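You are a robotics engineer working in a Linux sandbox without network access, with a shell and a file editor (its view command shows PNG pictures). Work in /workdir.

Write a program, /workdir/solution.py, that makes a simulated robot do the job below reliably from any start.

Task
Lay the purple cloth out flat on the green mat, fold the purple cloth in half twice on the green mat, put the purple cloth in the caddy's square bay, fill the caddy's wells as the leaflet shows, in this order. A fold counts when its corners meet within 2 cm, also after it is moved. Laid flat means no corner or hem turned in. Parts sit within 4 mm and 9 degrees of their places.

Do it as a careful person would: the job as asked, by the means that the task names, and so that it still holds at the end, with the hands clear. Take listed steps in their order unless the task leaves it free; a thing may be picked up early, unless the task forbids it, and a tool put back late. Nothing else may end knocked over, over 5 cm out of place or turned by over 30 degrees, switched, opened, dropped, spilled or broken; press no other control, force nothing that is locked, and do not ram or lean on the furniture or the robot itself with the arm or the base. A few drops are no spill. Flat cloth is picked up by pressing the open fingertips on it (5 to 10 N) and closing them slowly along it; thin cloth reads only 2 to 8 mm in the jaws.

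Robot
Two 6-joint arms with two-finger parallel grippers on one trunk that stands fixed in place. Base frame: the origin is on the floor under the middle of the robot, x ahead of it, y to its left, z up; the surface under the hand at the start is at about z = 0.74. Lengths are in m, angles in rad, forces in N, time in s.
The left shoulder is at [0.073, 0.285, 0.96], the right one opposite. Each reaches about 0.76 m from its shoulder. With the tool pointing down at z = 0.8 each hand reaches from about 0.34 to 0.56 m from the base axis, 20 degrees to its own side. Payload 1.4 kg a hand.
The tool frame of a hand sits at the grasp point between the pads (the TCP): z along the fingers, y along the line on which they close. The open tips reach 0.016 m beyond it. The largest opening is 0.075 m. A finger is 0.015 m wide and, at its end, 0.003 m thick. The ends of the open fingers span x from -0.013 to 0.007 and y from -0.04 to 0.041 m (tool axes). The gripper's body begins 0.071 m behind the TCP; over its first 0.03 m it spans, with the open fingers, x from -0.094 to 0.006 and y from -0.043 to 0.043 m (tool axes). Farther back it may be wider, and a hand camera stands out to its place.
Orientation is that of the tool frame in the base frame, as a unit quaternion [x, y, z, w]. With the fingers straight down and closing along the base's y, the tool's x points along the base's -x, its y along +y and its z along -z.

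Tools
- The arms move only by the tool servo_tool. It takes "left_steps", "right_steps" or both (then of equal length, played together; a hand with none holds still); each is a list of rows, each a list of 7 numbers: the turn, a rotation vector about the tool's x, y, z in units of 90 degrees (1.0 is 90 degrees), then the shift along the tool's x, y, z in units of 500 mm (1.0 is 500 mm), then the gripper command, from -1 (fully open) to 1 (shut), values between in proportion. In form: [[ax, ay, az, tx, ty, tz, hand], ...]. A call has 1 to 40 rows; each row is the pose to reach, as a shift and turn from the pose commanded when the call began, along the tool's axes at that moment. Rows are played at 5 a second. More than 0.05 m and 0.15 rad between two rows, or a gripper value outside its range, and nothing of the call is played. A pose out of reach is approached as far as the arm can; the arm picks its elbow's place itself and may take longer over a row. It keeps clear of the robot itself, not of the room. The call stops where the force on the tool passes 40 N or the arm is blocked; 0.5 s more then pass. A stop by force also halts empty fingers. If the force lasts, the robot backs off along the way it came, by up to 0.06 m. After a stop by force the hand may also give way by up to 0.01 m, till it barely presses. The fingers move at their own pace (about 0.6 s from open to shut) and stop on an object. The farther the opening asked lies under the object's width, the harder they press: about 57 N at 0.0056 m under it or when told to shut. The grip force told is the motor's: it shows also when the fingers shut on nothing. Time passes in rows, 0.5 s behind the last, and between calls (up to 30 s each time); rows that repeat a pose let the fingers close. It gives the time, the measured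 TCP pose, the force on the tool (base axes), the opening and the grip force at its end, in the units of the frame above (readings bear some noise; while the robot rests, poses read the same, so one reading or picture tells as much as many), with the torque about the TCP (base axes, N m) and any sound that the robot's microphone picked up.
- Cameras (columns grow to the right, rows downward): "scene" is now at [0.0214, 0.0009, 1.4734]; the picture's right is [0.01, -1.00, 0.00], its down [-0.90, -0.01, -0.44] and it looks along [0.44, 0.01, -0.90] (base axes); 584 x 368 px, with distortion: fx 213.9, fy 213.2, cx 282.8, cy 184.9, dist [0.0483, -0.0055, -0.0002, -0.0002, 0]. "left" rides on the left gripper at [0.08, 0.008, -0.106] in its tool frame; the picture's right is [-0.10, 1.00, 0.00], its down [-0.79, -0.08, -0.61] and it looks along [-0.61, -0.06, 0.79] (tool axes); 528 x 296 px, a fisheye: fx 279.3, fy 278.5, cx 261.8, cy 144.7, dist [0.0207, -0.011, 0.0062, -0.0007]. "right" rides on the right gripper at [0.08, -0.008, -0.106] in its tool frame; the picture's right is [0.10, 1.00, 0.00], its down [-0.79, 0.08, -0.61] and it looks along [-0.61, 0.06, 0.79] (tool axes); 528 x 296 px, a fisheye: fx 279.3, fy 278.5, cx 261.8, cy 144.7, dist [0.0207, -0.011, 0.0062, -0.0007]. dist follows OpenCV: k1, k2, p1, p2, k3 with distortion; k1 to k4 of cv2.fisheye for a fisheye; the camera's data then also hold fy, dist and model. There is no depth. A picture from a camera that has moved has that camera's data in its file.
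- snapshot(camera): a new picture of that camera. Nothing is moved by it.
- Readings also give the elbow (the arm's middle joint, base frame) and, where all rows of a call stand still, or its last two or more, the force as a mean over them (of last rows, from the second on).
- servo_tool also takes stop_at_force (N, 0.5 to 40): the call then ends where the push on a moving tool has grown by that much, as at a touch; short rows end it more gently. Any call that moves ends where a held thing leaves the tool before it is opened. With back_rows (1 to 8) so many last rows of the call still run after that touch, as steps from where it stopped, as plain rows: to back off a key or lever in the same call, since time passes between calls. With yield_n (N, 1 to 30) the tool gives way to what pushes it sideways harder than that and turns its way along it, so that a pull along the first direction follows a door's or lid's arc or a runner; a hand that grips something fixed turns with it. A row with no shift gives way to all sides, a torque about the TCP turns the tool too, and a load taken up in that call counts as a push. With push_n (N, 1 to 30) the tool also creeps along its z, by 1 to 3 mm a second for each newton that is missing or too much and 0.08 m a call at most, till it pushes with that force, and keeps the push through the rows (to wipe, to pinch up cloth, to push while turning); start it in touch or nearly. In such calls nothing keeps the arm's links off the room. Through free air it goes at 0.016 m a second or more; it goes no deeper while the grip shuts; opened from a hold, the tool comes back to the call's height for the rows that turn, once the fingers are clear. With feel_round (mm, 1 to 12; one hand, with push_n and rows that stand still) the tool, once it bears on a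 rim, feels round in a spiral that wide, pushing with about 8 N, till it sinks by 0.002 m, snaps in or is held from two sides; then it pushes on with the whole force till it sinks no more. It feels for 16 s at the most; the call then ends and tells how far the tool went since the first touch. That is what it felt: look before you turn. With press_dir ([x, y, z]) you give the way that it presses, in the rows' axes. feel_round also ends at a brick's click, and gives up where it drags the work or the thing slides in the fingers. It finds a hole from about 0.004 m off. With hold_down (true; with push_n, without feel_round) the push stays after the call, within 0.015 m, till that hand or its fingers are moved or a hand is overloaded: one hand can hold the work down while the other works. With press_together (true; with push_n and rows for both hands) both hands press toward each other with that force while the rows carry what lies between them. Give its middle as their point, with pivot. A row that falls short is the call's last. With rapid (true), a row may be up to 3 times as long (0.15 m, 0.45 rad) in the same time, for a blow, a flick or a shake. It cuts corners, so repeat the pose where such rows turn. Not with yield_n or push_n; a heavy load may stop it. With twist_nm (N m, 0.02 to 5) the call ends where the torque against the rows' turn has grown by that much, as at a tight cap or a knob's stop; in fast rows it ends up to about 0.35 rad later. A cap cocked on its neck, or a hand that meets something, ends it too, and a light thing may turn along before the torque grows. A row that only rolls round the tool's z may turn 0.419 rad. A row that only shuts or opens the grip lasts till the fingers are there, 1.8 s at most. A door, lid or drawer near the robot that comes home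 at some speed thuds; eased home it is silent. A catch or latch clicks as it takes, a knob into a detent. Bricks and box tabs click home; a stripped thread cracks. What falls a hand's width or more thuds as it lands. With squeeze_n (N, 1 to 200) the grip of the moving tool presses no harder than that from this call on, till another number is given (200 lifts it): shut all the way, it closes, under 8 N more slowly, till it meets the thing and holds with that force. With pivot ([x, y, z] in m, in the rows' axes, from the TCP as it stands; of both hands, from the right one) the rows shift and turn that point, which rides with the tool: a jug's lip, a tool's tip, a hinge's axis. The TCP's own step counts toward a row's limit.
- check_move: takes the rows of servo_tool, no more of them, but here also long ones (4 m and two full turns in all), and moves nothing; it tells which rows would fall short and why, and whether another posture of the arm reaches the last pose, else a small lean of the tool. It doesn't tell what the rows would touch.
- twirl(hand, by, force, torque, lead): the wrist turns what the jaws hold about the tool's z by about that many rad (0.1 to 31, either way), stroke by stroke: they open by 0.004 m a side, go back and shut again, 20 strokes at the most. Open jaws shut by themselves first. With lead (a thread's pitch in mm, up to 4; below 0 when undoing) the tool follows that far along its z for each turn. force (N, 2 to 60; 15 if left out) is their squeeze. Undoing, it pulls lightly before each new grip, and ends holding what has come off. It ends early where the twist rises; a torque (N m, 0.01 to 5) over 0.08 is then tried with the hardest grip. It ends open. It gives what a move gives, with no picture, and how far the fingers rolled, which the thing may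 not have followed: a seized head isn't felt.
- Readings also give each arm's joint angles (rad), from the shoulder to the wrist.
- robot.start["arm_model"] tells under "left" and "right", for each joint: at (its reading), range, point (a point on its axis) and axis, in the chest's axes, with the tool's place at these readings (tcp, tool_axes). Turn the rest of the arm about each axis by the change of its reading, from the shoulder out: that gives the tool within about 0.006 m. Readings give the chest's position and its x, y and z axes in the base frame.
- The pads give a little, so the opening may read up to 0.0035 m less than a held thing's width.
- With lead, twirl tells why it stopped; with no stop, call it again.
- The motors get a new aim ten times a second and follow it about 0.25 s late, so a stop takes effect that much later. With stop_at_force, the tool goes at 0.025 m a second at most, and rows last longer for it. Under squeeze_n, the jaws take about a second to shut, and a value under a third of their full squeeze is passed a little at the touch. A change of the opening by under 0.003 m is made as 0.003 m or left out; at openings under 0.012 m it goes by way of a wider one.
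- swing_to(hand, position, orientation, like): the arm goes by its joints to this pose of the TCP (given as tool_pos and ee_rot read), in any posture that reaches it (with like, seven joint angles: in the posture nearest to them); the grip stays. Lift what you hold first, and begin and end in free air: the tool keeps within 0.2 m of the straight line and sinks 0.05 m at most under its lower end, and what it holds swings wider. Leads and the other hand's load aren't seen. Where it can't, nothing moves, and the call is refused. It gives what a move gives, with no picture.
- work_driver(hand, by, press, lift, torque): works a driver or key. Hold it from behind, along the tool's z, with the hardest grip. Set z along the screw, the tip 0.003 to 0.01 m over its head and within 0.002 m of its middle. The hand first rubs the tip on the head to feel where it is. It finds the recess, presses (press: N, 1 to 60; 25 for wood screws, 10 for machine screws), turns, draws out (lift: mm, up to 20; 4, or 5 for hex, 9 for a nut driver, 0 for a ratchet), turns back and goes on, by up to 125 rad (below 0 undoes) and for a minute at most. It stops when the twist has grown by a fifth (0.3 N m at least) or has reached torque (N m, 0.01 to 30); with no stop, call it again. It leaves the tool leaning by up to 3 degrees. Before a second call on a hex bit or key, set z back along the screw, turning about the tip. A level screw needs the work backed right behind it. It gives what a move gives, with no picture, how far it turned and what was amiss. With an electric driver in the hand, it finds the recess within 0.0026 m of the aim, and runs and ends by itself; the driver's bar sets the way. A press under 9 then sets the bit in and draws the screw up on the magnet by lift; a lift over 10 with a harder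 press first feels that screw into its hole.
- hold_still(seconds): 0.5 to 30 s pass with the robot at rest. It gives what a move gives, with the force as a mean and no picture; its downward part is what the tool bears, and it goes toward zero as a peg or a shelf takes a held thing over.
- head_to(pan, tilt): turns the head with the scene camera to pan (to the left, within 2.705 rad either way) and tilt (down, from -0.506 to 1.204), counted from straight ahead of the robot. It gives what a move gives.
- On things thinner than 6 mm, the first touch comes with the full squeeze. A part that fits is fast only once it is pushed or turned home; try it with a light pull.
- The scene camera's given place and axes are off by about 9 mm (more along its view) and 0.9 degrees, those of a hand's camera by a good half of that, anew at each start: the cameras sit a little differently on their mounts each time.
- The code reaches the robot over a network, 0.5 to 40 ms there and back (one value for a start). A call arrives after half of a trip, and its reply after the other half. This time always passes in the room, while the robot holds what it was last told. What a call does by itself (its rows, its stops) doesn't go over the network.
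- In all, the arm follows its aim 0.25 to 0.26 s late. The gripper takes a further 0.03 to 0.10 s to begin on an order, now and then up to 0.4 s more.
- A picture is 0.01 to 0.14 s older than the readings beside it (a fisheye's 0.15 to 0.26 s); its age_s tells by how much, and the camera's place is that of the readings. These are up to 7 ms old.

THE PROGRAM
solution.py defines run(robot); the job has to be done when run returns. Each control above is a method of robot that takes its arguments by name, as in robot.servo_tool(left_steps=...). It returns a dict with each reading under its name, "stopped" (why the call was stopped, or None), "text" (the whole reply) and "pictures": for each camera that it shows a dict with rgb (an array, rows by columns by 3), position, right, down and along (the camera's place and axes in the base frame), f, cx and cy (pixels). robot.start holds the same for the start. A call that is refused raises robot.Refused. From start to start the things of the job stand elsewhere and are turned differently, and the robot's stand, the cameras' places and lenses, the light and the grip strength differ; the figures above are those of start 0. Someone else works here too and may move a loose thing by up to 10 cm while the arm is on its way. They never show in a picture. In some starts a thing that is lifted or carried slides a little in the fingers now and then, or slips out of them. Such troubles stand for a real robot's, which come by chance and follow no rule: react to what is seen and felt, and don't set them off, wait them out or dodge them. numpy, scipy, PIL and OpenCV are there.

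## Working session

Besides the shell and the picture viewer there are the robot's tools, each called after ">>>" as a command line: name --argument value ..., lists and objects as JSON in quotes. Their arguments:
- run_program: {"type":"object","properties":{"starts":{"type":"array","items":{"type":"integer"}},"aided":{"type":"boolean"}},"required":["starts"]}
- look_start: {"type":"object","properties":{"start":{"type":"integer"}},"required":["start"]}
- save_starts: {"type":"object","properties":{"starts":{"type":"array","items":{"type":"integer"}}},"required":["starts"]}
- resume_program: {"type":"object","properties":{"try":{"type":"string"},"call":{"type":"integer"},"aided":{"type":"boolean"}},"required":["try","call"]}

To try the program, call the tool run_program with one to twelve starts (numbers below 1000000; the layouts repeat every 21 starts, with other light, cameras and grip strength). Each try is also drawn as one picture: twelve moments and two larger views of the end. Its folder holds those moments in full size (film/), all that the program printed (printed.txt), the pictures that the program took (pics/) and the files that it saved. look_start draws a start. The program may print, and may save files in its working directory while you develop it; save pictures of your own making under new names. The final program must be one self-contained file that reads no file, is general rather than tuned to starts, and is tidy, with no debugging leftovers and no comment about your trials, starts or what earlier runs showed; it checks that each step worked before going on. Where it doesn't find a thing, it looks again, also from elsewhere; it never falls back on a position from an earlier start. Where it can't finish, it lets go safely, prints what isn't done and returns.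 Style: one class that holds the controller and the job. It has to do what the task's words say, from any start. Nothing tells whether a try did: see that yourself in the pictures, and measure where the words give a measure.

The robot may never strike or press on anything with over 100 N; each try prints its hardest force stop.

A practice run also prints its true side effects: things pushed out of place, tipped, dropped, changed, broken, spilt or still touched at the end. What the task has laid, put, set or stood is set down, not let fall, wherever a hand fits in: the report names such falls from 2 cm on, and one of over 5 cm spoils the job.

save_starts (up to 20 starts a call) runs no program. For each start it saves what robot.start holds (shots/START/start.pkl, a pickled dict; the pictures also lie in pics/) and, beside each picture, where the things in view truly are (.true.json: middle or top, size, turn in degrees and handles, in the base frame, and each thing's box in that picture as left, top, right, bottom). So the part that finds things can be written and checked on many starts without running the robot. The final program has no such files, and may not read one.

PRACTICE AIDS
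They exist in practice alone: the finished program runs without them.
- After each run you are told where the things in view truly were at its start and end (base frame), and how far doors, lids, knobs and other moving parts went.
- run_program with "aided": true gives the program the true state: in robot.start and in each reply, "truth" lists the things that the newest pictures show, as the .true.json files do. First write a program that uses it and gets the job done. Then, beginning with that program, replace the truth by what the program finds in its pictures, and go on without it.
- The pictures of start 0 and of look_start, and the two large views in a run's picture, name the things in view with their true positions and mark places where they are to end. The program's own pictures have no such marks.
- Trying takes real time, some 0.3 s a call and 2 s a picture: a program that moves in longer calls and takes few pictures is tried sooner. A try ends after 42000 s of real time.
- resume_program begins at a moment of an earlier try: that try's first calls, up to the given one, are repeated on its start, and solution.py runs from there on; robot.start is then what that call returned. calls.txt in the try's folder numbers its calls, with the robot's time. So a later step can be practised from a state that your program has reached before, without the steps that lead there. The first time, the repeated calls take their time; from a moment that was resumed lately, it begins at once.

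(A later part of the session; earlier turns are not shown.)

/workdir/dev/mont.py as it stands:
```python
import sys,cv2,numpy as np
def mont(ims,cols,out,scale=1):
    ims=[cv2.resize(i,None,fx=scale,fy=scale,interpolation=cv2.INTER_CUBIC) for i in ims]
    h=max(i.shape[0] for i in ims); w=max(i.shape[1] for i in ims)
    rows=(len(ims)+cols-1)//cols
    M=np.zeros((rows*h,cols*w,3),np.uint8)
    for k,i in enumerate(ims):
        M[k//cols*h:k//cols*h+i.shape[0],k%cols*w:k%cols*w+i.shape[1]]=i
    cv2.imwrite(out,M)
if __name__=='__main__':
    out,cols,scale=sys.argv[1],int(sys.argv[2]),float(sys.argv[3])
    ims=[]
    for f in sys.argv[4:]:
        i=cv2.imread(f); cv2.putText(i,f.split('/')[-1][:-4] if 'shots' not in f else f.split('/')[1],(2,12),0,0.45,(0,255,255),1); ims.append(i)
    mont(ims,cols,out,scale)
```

View /workdir/runs/233_start1013/film.png

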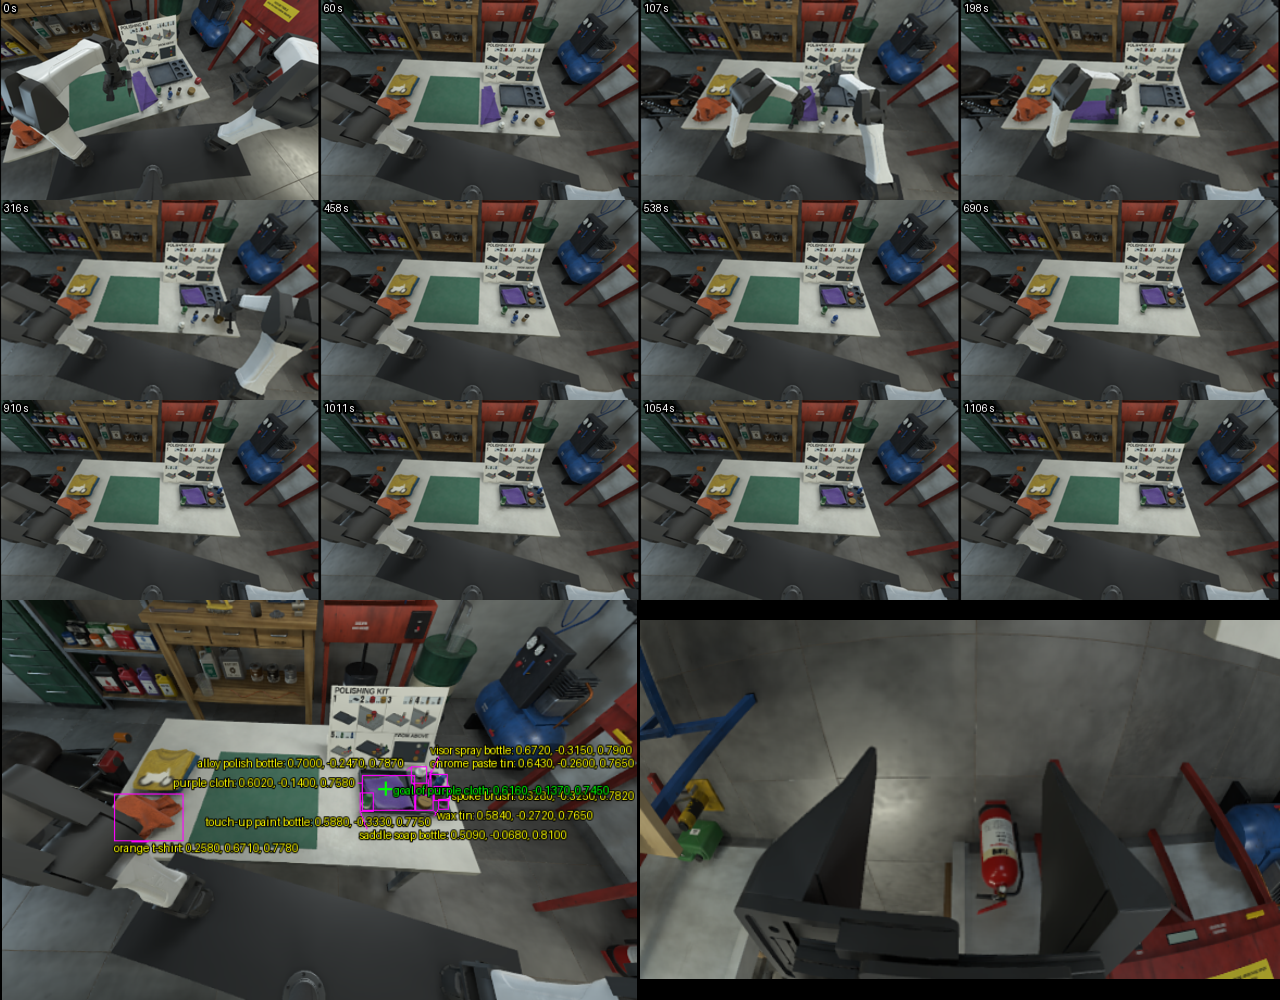

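```bash
cd /workdir && sed -n '400,404p' runs/233_start1013/calls.txt | cut -c1-300; ls runs/233_start1013/pics | grep png | tr '\n' ' '; echo; cat src/p3z_world.py; cat dev/t135.py
```

```text
400 634.7 s servo_tool
401 635.7 s servo_tool
402 636.7 s hold_still
403 636.7 s snapshot
404 638.4 s servo_tool
000_left.png 000_right.png 000_scene.png 007_scene.png 010_scene.png 012_left.png 015_left.png 017_left.png 020_left.png 022_left.png 025_left.png 030_right.png 032_right.png 035_right.png 037_right.png 039_right.png 042_right.png 047_scene.png 051_right.png 054_scene.png 058_left.png 062_left.png 073_right.png 079_right.png 097_scene.png 102_left.png 104_right.png 120_left.png 123_right.png 132_scene.png 136_left.png 142_left.png 145_left.png 158_left.png 161_left.png 165_left.png 167_scene.png 173_scene.png 176_right.png 180_right.png 203_scene.png 205_scene.png 208_right.png 222_scene.png 225_right.png 237_right.png 250_right.png 253_scene.png 256_right.png 269_scene.png 272_right.png 285_right.png 295_right.png 298_scene.png 301_right.png 313_right.png 323_right.png 326_scene.png 329_right.png 339_right.png 350_right.png 353_scene.png 356_right.png 367_right.png 378_right.png 381_scene.png 384_right.png 395_right.png 406_right.png 409_scene.png 412_right.png 423_right.png 434_right.png 444_right.png 455_right.png 478_right.png 480_scene.png 483_right.png 493_right.png 504_right.png 514_right.png 524_right.png 547_right.png 549_scene.png 552_right.png 563_right.png 573_right.png 584_right.png 594_right.png 615_right.png 617_scene.png 620_right.png 623_right.png 626_scene.png 629_right.png 632_right.png 634_scene.png 637_right.png 640_right.png 642_scene.png 645_right.png 648_scene.png 651_right.png 654_scene.png 657_right.png 660_scene.png 663_right.png 665_scene.png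 668_right.png 670_scene.png 673_right.png 675_scene.png 

    # ---- The things on the table -------------------------------------------------------
    def fit_caddy(self, view, reaches, rings=0):
        """Moves the caddy's frame onto its edges in a picture."""
        frame, given = self.caddy, view.pose

        def pose_for(change):
            return place(local(given[0], frame + change), frame), about_z(-change[2]) @ given[1]

        change, _, count = search_edges(view, pose_for, lambda eye: caddy_edges(frame, eye, self.seated),
                                        np.array([0.008, 0.008, 0.05]), reaches, rings)
        if count >= 20:
            self.caddy = frame + change
        self.poses.update({part: (self.well(part), np.eye(3)) for part in self.seated})

    def measure_caddy(self):
        """Refines the caddy's frame in a hand picture that also shows the mat."""
        self.rise("right")
        self.swing({"right": self.viewpoint("right", place([0, CADDY_HALF[1], WALL_Z], self.caddy), 0.38, 0, 0.885, 0.4)})
        view = self.look("right", ("mat",))
        self.fit_caddy(view, (9, 5, 2.5), 4)
        self.register("right", view, ("mat", "caddy"))
        self.fit_caddy(view, (2.5,))

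    def well(self, part):
        return place(at_height(WELLS[part.well], WELL_Z), self.caddy)

    def survey_table(self):
        """Finds the caddy and the loose parts from the head."""
        self.park()
        for aside in (0.0, -0.5, 0.4):
            view = self.scene(aside)
            guess = caddy_guess(view, self.mat)
            if guess is not None:
                if self.caddy is None or (np.abs(guess - self.caddy) > [0.018, 0.018, 0.1]).any():
                    self.caddy = guess
                    self.fit_caddy(view, (3, 2.5, 2.5), 4)
                    self.measure_caddy()
                self.find_parts(view)
                return view
        raise Trouble("the caddy is not to be seen")

    def table_spots(self, step):
        """The spots on the table, short of the leaflet, at which a part may be."""
        spots = grid(self.mat, np.arange(-0.274, 0.2, step), np.arange(-0.76, 0.22, step), TABLE_Z).reshape(-1, 3)
        return spots[gap_to_box(local(spots, self.caddy), *LEAFLET_ROOM) > 0.01]

    def resting(self, part, spots):
        """The spots at the height at which the part rests there: on the table, on the caddy or in a well."""
        inside = local(spots, self.caddy)[:, :2]
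        wells = np.delete(WELLS, [other.well for other in self.seated], 0)
        wells = wells[wells[:, 2] > part.radius]
        heights = np.select([(cdist(inside, wells[:, :2]) < wells[:, 2] - part.radius + 0.002).any(1),
                             gap_to_box(inside, -CADDY_HALF, CADDY_HALF) > 0, inside[:, 1] > BAY_MIDDLE[1] - BAY_HALF],
                            [WELL_Z, TABLE_Z, STACK_Z], BLOCK_Z)
        return np.c_[spots[:, :2], heights]

    def find_parts(self, view):
        """Gives each loose part the pose in which it fits the picture best, the clearest part first."""
        table, guesses = self.table_spots(0.004), {}
        for part in self.loose():
            spots, lost = self.resting(part, table), part in self.lost
            spots = spots if lost else spots[spots[:, 2] == TABLE_Z]
            guesses[part] = misfits, _, _ = part_guesses([view], part, spots, np.arange(0, 6.2, 0.35) if lost else ())
            if part in self.poses:
                misfits += np.interp(np.linalg.norm((spots - spot_under(part, self.poses[part]))[:, :2], axis=1),
                                     [0.005, 0.02, 0.12, 0.3], [0, 0.02, 0.04, 0.08])
            for spot in self.lost.get(part, ()):
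                misfits += 0.06 * (np.linalg.norm(spots - spot, axis=1) < 0.025)
        for part in self.seated + [None] * len(guesses):
            if part is None:
                part = min(guesses, key=lambda part: guesses[part][0].min())
                misfits, feet, postures = guesses.pop(part)
                posture, spot = np.unravel_index(misfits.argmin(), misfits.shape)
                self.poses[part] = feet[posture][spot], postures[posture]
            for other, (misfits, feet, postures) in guesses.items():
                for row, foot, axes in zip(misfits, feet, postures):
                    core = foot + np.array([0.15, 0.5, 0.85])[:, None, None] * other.height * axes[:, 2]
                    row[gap_to_part(core, part, self.poses[part]).min(0) < other.radius - 0.006] = 1

    def lose(self, part, *spots):
        """Notes that a part may now lie anywhere; if it was sought so before, also the spots where it is not."""
        self.lost[part] = self.lost[part] + spots if part in self.lost else ()

    def loose(self):
        return [part for part in PARTS if part not in self.seated]

    def clearance(self, pose, opening, moved=()):
        """How far the fingers, and how far the rest of the hand, stay from the things on the table.

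        `moved` gives the pose of a part that is between the fingers.
        """
        gaps, moved = [], dict(moved)
        for points, fingers in zip(hand_points(round(opening, 3)), (True, False)):
            points = pose[0] + points @ pose[1].T
            inside = local(points, self.caddy)
            top = [CADDY_HALF[0], BAY_MIDDLE[1] - BAY_HALF, BLOCK_Z] if fingers else [*CADDY_HALF, WALL_Z]
            gap = [gap_to_box(inside, [*-CADDY_HALF, 0], top), points[:, 2] - TABLE_Z + fingers,
                   gap_to_box(inside - np.outer(inside[:, 2] - TABLE_Z, [0.35, 0, 0]), *LEAFLET_ROOM)]
            gap += [gap_to_part(points, part, pose) for part, pose in {**self.poses, **moved}.items() if not (fingers and part in moved)]
            gaps.append(np.min(gap))
        return gaps
import sys,glob,pickle,cv2,numpy as np
sys.path.insert(0,'/workdir')
from mont import *
OFFLINE=True
exec(''.join(open(f).read() for f in sorted(glob.glob('/workdir/src/p*.py'))))
ims=[]
for d in sorted(sum((glob.glob('/workdir/runs/'+p) for p in sys.argv[1].split(',')),[])):
  for e in pickle.load(open(d+'/log.pkl','rb')):
    if str(e['n']) in sys.argv[2].split(',') or e.get('tag') in sys.argv[2].split(','):
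        i=np.clip(e['pic']['rgb'][...,::-1]*1.4,0,255).astype(np.uint8).copy()
        c=[t for t in e['truth'] or [] if t['name']=='purple cloth']
        p=e['pic']; k=1
        if e['cam']=='scene' and c:
            P=np.array(c[0]['own_corners']+[np.mean(c[0]['own_corners'],0)])-p['position']; Z=P@np.array([p['right'],p['down'],p['along']]).T; uv=Z[:,:2]/Z[:,2:]; uv=uv*(1+.048*(uv**2).sum(1,keepdims=True))*p['f']+[p['cx'],p['cy']]
            x0,y0=(uv[-1]-[66,37]).astype(int); i=cv2.resize(i[y0:y0+74,x0:x0+132],None,fx=4,fy=4,interpolation=cv2.INTER_CUBIC)
            for n,u in zip('ABCD',uv): cv2.putText(i,n,tuple(((u-[x0,y0])*4).astype(int)+[-3,6]),0,.45,(0,255,255))
        cv2.putText(i,d.split('start')[1]+' '+e.get('tag','')[:8]+' %d'%e['n'],(2,12),0,.45,(0,255,255)); ims.append(i)
mont(ims,int(sys.argv[3]),'/workdir/view/a.png',float(sys.argv[4]))
```

View /workdir/runs/233_start1023/film.png

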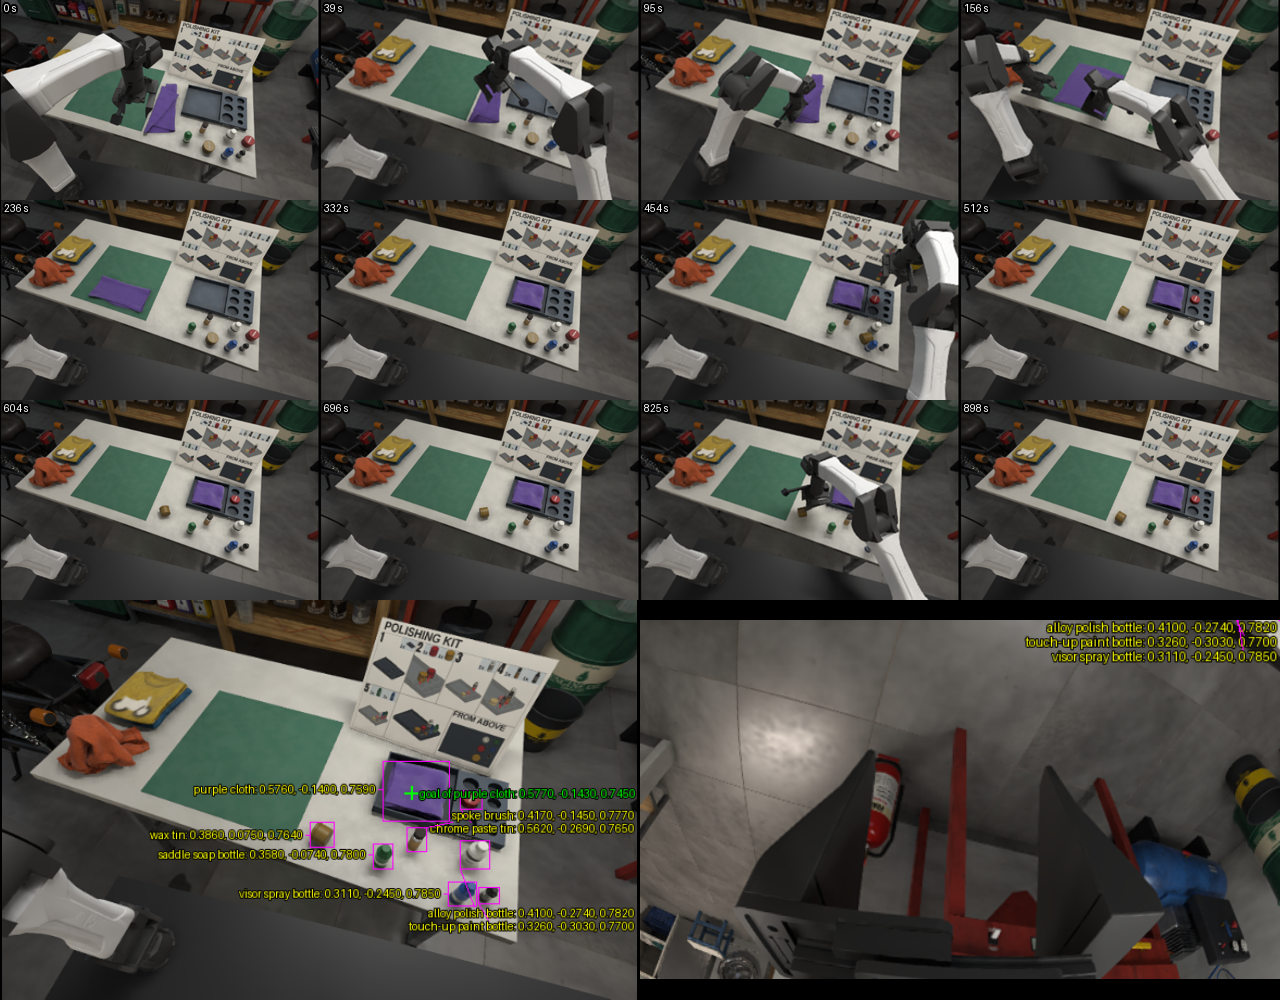

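```bash
cd /workdir && cat > dev/t153.py <<'EOF'
import sys,glob,cv2,numpy as np
sys.path.insert(0,'/workdir')
from mont import *
ims=[]
d='/workdir/runs/'+sys.argv[1]
fs=sorted(glob.glob(d+'/pics/*_right.png'))
if '-' in sys.argv[2]:
    a,b=map(int,sys.argv[2].split('-')); fs=[f for f in fs if a<=int(f.split('/')[-1].split('_')[0])<=b]
else: fs=[f for f in fs if str(int(f.split('/')[-1].split('_')[0])) in sys.argv[2].split(',')]
for f in fs:
    i=np.clip(cv2.imread(f)*1.3,0,255).astype(np.uint8); cv2.putText(i,f.split('/')[-1][:4],(2,14),0,.5,(0,255,255)); ims.append(i)
mont(ims,int(sys.argv[3]),'/workdir/view/%s.png'%(sys.argv[5] if len(sys.argv)>5 else 'a'),float(sys.argv[4]))
EOF
python3 dev/t153.py 233_start1013 412,423,434,444,455,478,483,493,552,563,615,620 3 1 a; ls runs/233_start1023/pics | grep png | tr '\n' ' ' | cut -c600-
```

```text
36_scene.png 239_right.png 242_right.png 253_scene.png 256_right.png 259_right.png 263_right.png 266_scene.png 269_right.png 272_right.png 276_right.png 279_scene.png 282_right.png 285_right.png 297_right.png 307_right.png 311_scene.png 314_right.png 317_right.png 320_right.png 340_scene.png 343_right.png 346_right.png 365_scene.png 368_right.png 371_right.png 389_scene.png 392_right.png 395_right.png 414_scene.png 417_right.png 420_right.png 439_scene.png 442_right.png 445_right.png 464_scene.png 467_right.png 470_right.png 487_scene.png 490_right.png 493_right.png 510_scene.png 513_right.png 516_right.png 535_scene.png 538_right.png 
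```

View /workdir/view/a.png

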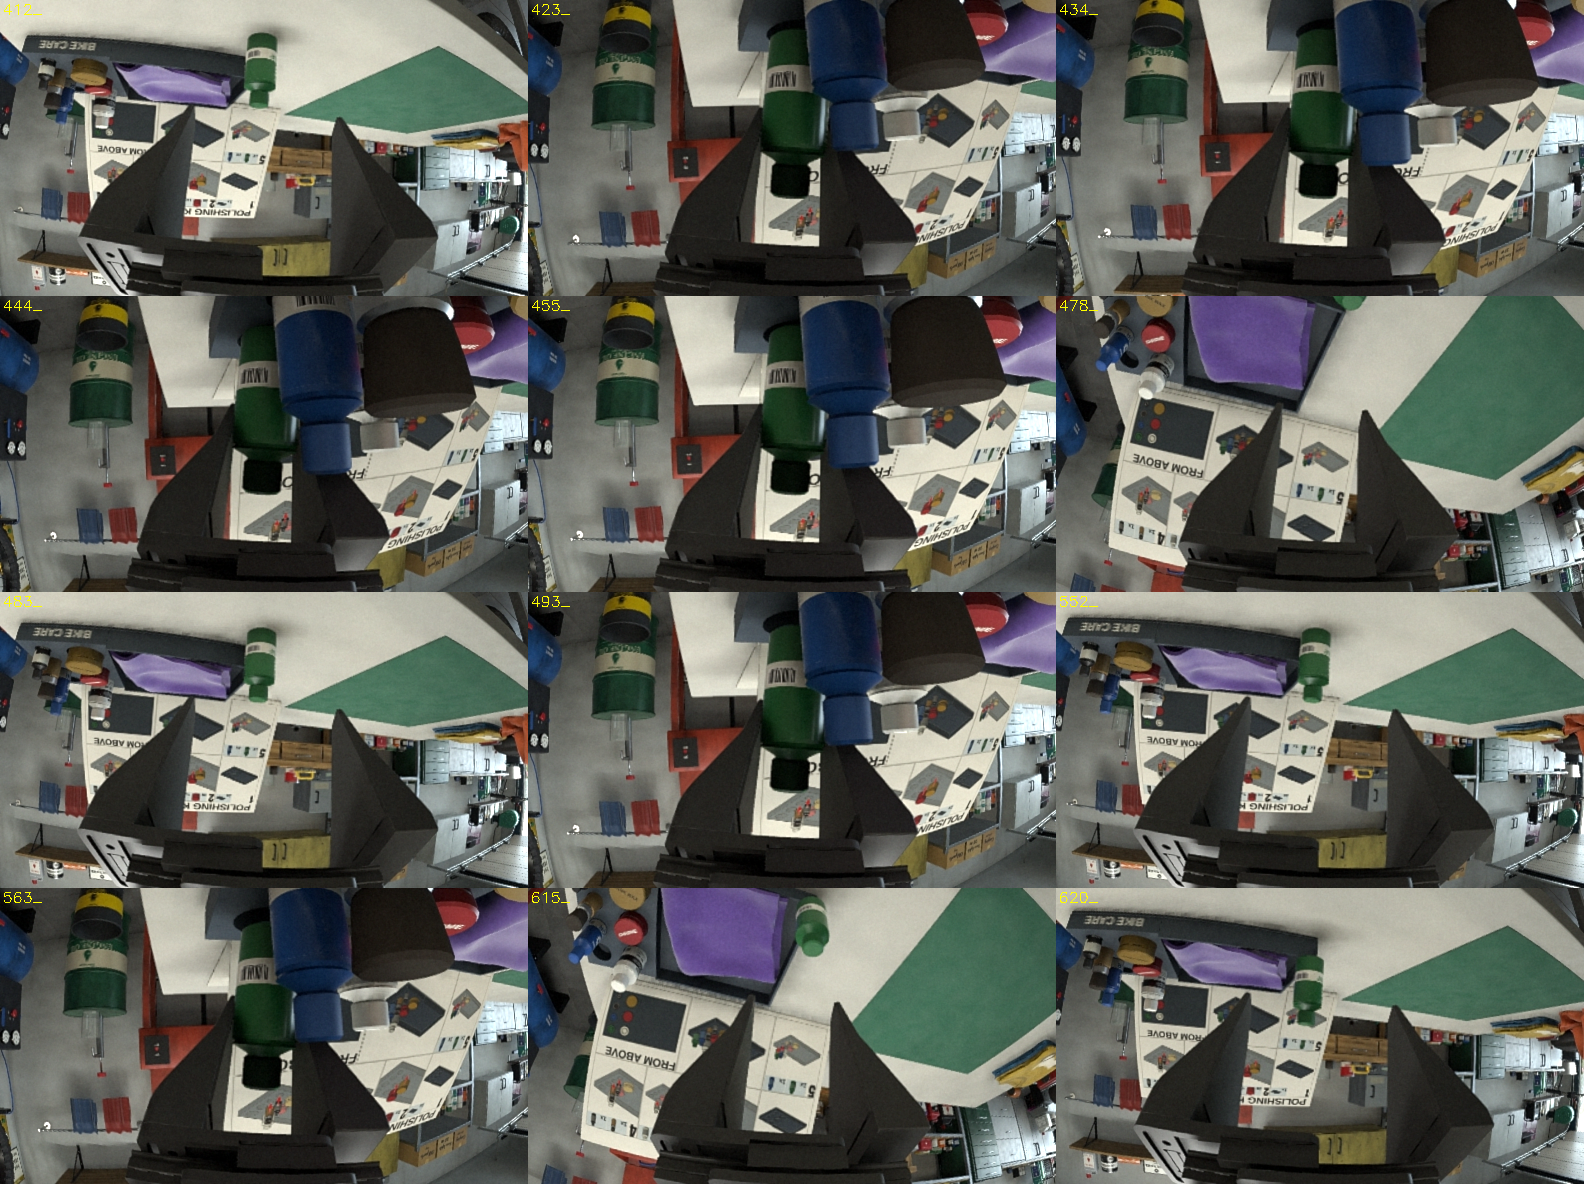

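```bash
cd /workdir && python3 dev/t153.py 233_start1023 239,242,256,259,263,269,314,320,343,346,368,371 3 1 a
```

```text
(no output)
```

View /workdir/view/a.png

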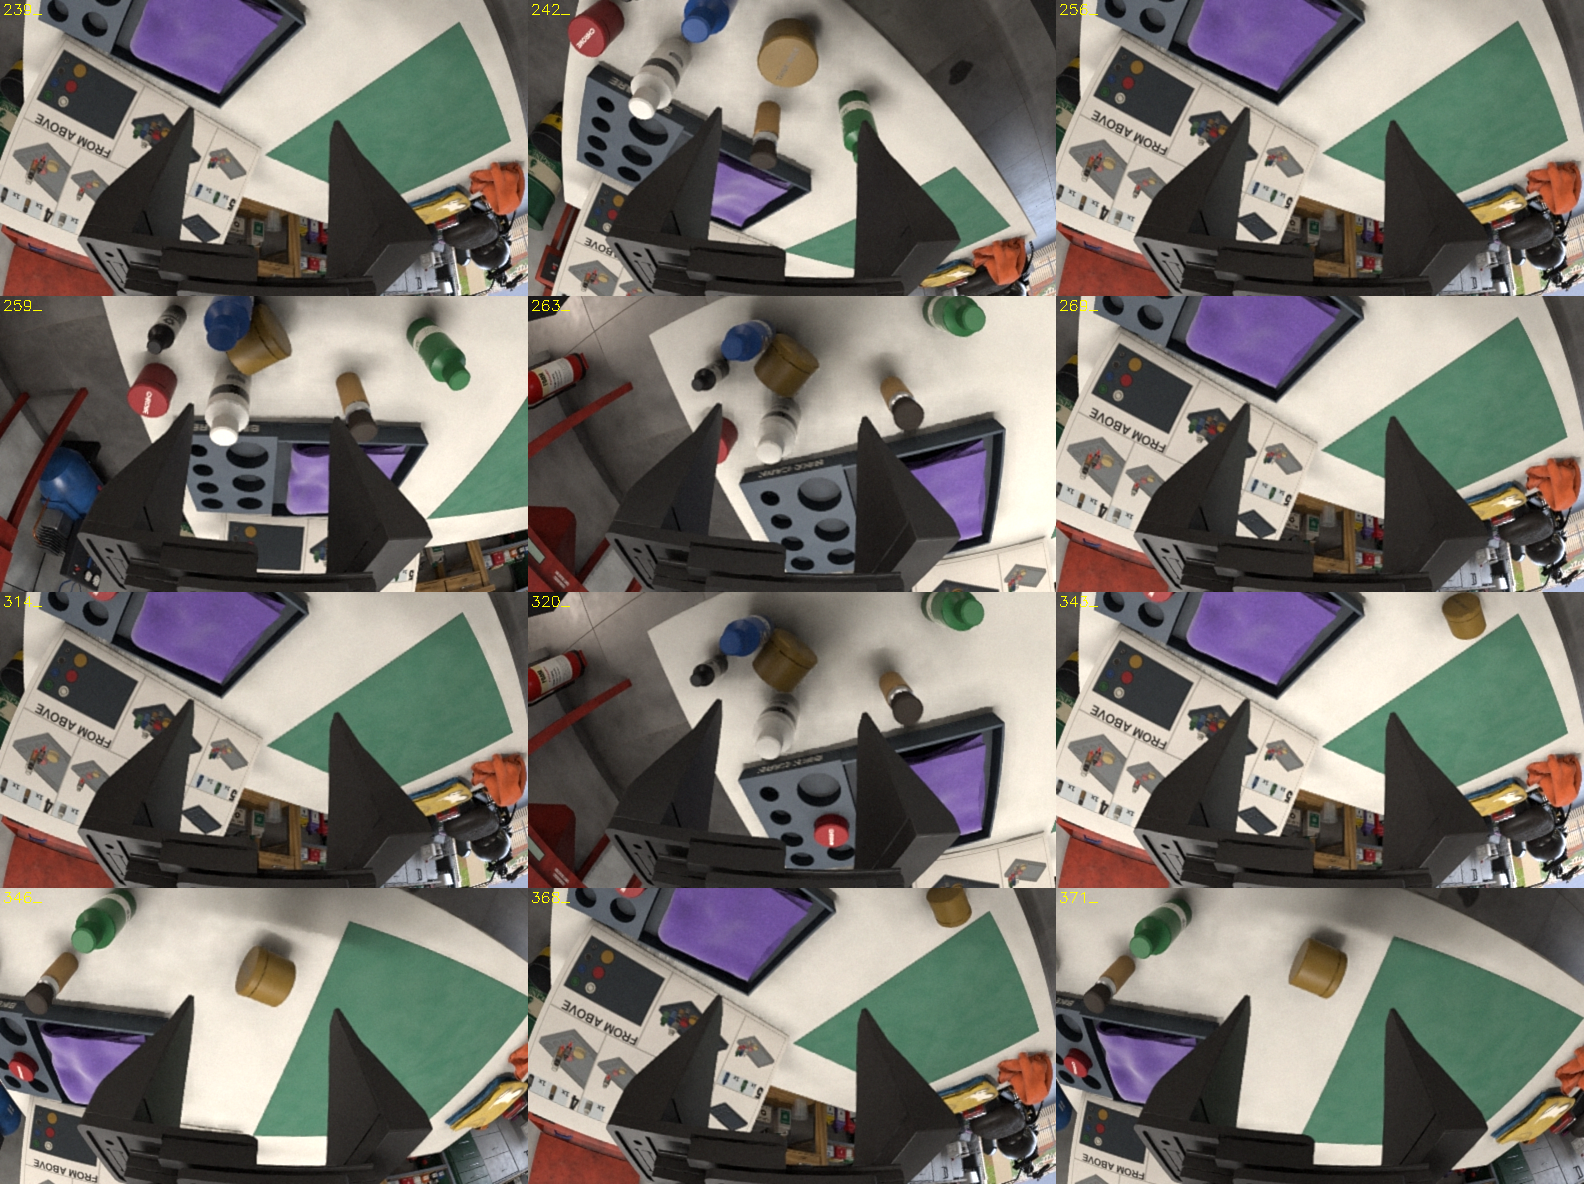

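```bash
cd /workdir && cat dev/devtools.py dev/pa.py dev/full.py; ls dev | tr '\n' ' '
```

```text
# ======== development harness ========
import pickle, os, sys, time, traceback
np.set_printoptions(precision=4,suppress=True,linewidth=170)
_dbg=open('dbg.txt','w') if not globals().get('OFFLINE') else sys.stdout
import builtins
def D(*a): builtins.print(*a,file=_dbg,flush=True)
if not globals().get('OFFLINE'): print=lambda t: D(t.replace('Trying again, as ','')[:-1])
class Spy:
    def __init__(s,robot): s.r=robot; s.start=robot.start; s.Refused=robot.Refused; s.n=0; s.pics=[]; s.lag=[]; s.truth={}; s.take(robot.start); s.job=None
    def take(s,r):
        for t in r.get('truth') or []: s.truth[t['name']]=t
    def __getattr__(s,k):
        def f(**a):
            r=getattr(s.r,k)(**a); s.n+=1; s.take(r)
            if k=='servo_tool': s.lag+=[np.r_[SIDE[h],len(a[h+'_steps']),s.job.command[h],np.delete(r[h+'_joint angles'],2),r[h+'_force'],r[h+'_tool_pos']] for h in SIDE if h+'_steps' in a and h not in s.job.adrift and not r['stopped']]
            if k=='snapshot': s.pics.append(dict(n=s.n,cam=a['camera'],pic=r['pictures'][a['camera']],reply={k:v for k,v in s.job.reply.items() if k!='pictures'},truth=r.get('truth')))
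            elif r.get('stopped') or any('out of reach' in x for x in r): D('!%d'%s.n,(r.get('stopped') or '').split(';')[0][15:].replace(' (right hand):','r').replace(' (left hand):','l').replace('the ','')[:22],*[x[0]+':'+r[x].split(': ')[-1].replace('the arm would ','')[:17] for x in r if 'out of reach' in x])
            if 'blocked' in (r.get('stopped') or ''): D(r['stopped'],r['left_force'],r['right_force'],r['left_tool_pos'],r['left_joint angles'],s.job.command['left'])
            return r
        return f
def state(j): return {k:({PARTS.index(p):f for p,f in v.items()} if k=='poses' else [PARTS.index(p) for p in v] if k=='seated' else v) for k,v in j.__dict__.items() if k not in('robot','reply','held','ruled_out','lost','last_view','lay_flat','bite')}
def mark(j,tag):
    pickle.dump(state(j),open(f'state_{tag}.pkl','wb')); D('MARK',tag,j.robot.n,'t',round(j.reply['t']))
def restore(j,path):
    j.adrift=set(); j.__dict__.update(pickle.load(open(path,'rb')))
    j.poses={PARTS[i]:f for i,f in j.poses.items()}; j.poses.update({PARTS[i]:(f,np.eye(3)) for i,f in j.__dict__.pop('feet',{}).items()}); j.seated=[PARTS[i] for i in j.seated]
    if j.gaze is None: j.gaze=j.pan=heading(place([0,-.2,0],j.mat))
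    if 'aim' in j.__dict__: j.command={h:inverse(h,p)[0] for h,p in j.__dict__.pop('aim').items()}
def keep(j,view,tag=''):
    [e for e in j.robot.pics if e['pic']['rgb'] is view.rgb][0].update(pose=view.pose,tag=tag,hidden=view.hidden>0,tool=getattr(view,'tool',None),mat=j.mat,caddy=j.caddy); return view
def true_mat(j):
    T=j.robot.truth; m=np.array(T['green mat']['top']); d=np.array(T["caddy's square bay"]['top'])-m
    if not hasattr(j,'tm'): j.tm=np.r_[m[:2],heading(d)-np.arctan2(-.479,.030)]
    return j.tm
def mine(j,P): return place(local(P,true_mat(j)),j.mat)
def cloth(j,tag=''):
    keep(j,j.scene(),tag); c=j.robot.truth.get('purple cloth')
    if c: D(tag,'corners',np.round(local(c['own_corners'],true_mat(j))*1e3).astype(int).tolist(),'open',c['lies_open'],'top',c['top_z']); return mine(j,c['own_corners'])
def run(robot):
    spy=Spy(robot); j=Packer(spy); spy.job=j
    try: experiment(j)
    except Exception as e: D('EXC',repr(e),[f'{f.name}:{f.lineno}' for f in traceback.extract_tb(e.__traceback__) if f.name not in('g','run')])
    np.save('lag.npy',spy.lag); pickle.dump(spy.pics,open('log.pkl','wb')); mark(j,'end'); robot.head_to(pan=2.5,tilt=-.4)
    with suppress(Exception): j.rise(*SIDE); j.swing({h:(arm_base(h)+[0,.4*SIDE[h],.25],tool_axes(1.6*SIDE[h],1.3)) for h in SIDE})
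    [robot.snapshot(camera=c) for c in('scene','left','right')]
def TP(j,p): 
    t=j.robot.truth[p.name]; return at_height(mine(j,t['centre']),t['foot_top_z'][0]),t['tilt']
def TC(j):
    c=j.robot.truth["caddy's square bay"]
    if not hasattr(j,'c0'): j.c0=c['yaw']
    f=np.r_[mine(j,c['top'])[:2],j.mat[2]+np.radians(c['yaw']-j.c0)]; return np.r_[place([0,-.061,0],f)[:2],f[2]]
def TW(j,p): return place(at_height(WELLS[p.well],WELL_Z),TC(j))
def ii(v): return '(%s)'%' '.join('%.0f'%(1e3*x) for x in v)
hook('spot_part',after=lambda j,r,p,*a: D('\n#'+p.name[:5],'' if r else 'NOTFOUND'))
hook('measure_caddy',after=lambda j,r: D('cad'+ii(j.caddy-TC(j))))
hook('grasp_part',after=lambda j,r,p,t,a,*x: D('l%.1f h%.0f'%(np.arccos(-a[2,2]),1e3*(j.pose('right')[0][2]-.74))))
def _lu(j,r,p,g): D('n1()')
hook('line_up',after=_lu)
_last={}
def _sv(j,v):
    keep(j,v,'XS')
    for q in PARTS:
        if q not in j.seated:
            P,t=TP(j,q); P[2]=.74; f=j.poses[q]
            if np.linalg.norm(P-_last.get(q,P))>.004: D('MOVED',q.name[:5],ii((P-_last[q])[:2]),t)
            _last[q]=P
            if np.linalg.norm(P-spot_under(q,f))>.025 or (t>45)!=(f[1][2,2]<.5): D('WRONG',q.name[:5],ii((spot_under(q,f)-P)[:2]),'L' if f[1][2,2]<.5 else 'U')
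    c=TC(j)
    if np.abs(c-_last.get('c',c)).max()>.01: D('CADDY',ii(local(at_height(c,0),_last['c'])[:2]),'%.0fdeg'%np.degrees(c[2]-_last['c'][2]))
    _last['c']=c
hook('survey_table',after=_sv)
hook('slide_caddy',before=lambda j,s: D('\n#slide',ii(s[:2])))
hook('set_aside',before=lambda j,p: D('aside'))
_cw=Packer.check_well
def cw(j,p):
    try: _cw(j,p)
    finally: P,t=TP(j,p); D('OK' if t<5 and P[2]<.749 else 'BAD %s %d'%(ii(P-TW(j,p)),t))
Packer.check_well=cw
FULL=True
L.py base.py ca.py cl.py count.txt devtools.py e1.py e10.py e11.py e12.py e13.py e14.py e15.py e16.py e2.py e20.py e21.py e22.py e23.py e24.py e25.py e26.py e27.py e28.py e29.py e3.py e30.py e31.py e32.py e33.py e34.py e35.py e36.py e4.py e40.py e41.py e42.py e43.py e44.py e45.py e46.py e47.py e48.py e49.py e5.py e50.py e51.py e52.py e53.py e54.py e55.py e56.py e57.py e58.py e59.py e6.py e60.py e61.py e62.py e63.py e64.py e65.py e66.py e67.py e68.py e69.py e7.py e70.py e71.py e72.py e73.py e74.py e75.py e76.py e8.py e80.py e81.py e82.py e83.py e84.py e85.py e86.py e87.py e88.py e9.py e90.py e91.py e92.py ed.py em.py f2.npy fing.py fing2.py full.py geo.py half.py kin0.py lag.py lay.py lib.py lineups.pkl lint.py mont.py old_p4_cloth.txt p4_with_tugs.py.txt pa.py par.txt reg.py rows.npy run.txt show.py sight.pkl stow.pkl t1.py t10.py t100.py t101.py t102.py t103.py t104.py t105.py t106.py t107.pkl t107.py t108.py t109.py t11.py t110.py t111.py t112.py t113.py t114.py t115.pkl t115.py t116.pkl t116.py t117.py t118.py t119.py t12.py t120.py t121.py t122.py t13.py t130.py t131.py t132.pkl t132.py t133.py t134.py t135.py t136.py t137.py t138.py t139.py t14.py t140.py t141.py t142.py t143.py t144.py t145.py t15.py t150.py t151.py t152.py t153.py t16.py t2.py t20.py t21.py t22.py t23.py t24.py t25.py t26.py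 t27.py t28.py t29.py t3.py t30.py t31.py t32.py t33.py t34.py t35.py t36.py t37.py t38.py t39.py t4.py t40.py t41.py t42.py t43.py t44.py t45.py t46.py t47.py t5.py t50.py t51.py t52.py t53.py t54.py t55.py t56.py t57.py t58.py t59.py t6.py t60.py t61.py t62.py t63.py t64.py t65.py t66.py t67.py t68.py t69.py t7.py t70.py t71.py t72.py t73.py t74.py t75.py t76.py t77.py t78.py t79.py t8.py t80.py t81.py t82.py t83.py t84.py t85.py t86.py t87.py t88.py t89.py t9.py t90.py t91.py t92.py t93.py t94.py t95.py t96.py t97.py t98.py t99.py tows.pkl v87.txt v88.txt variant.txt vis.py x.py 
```

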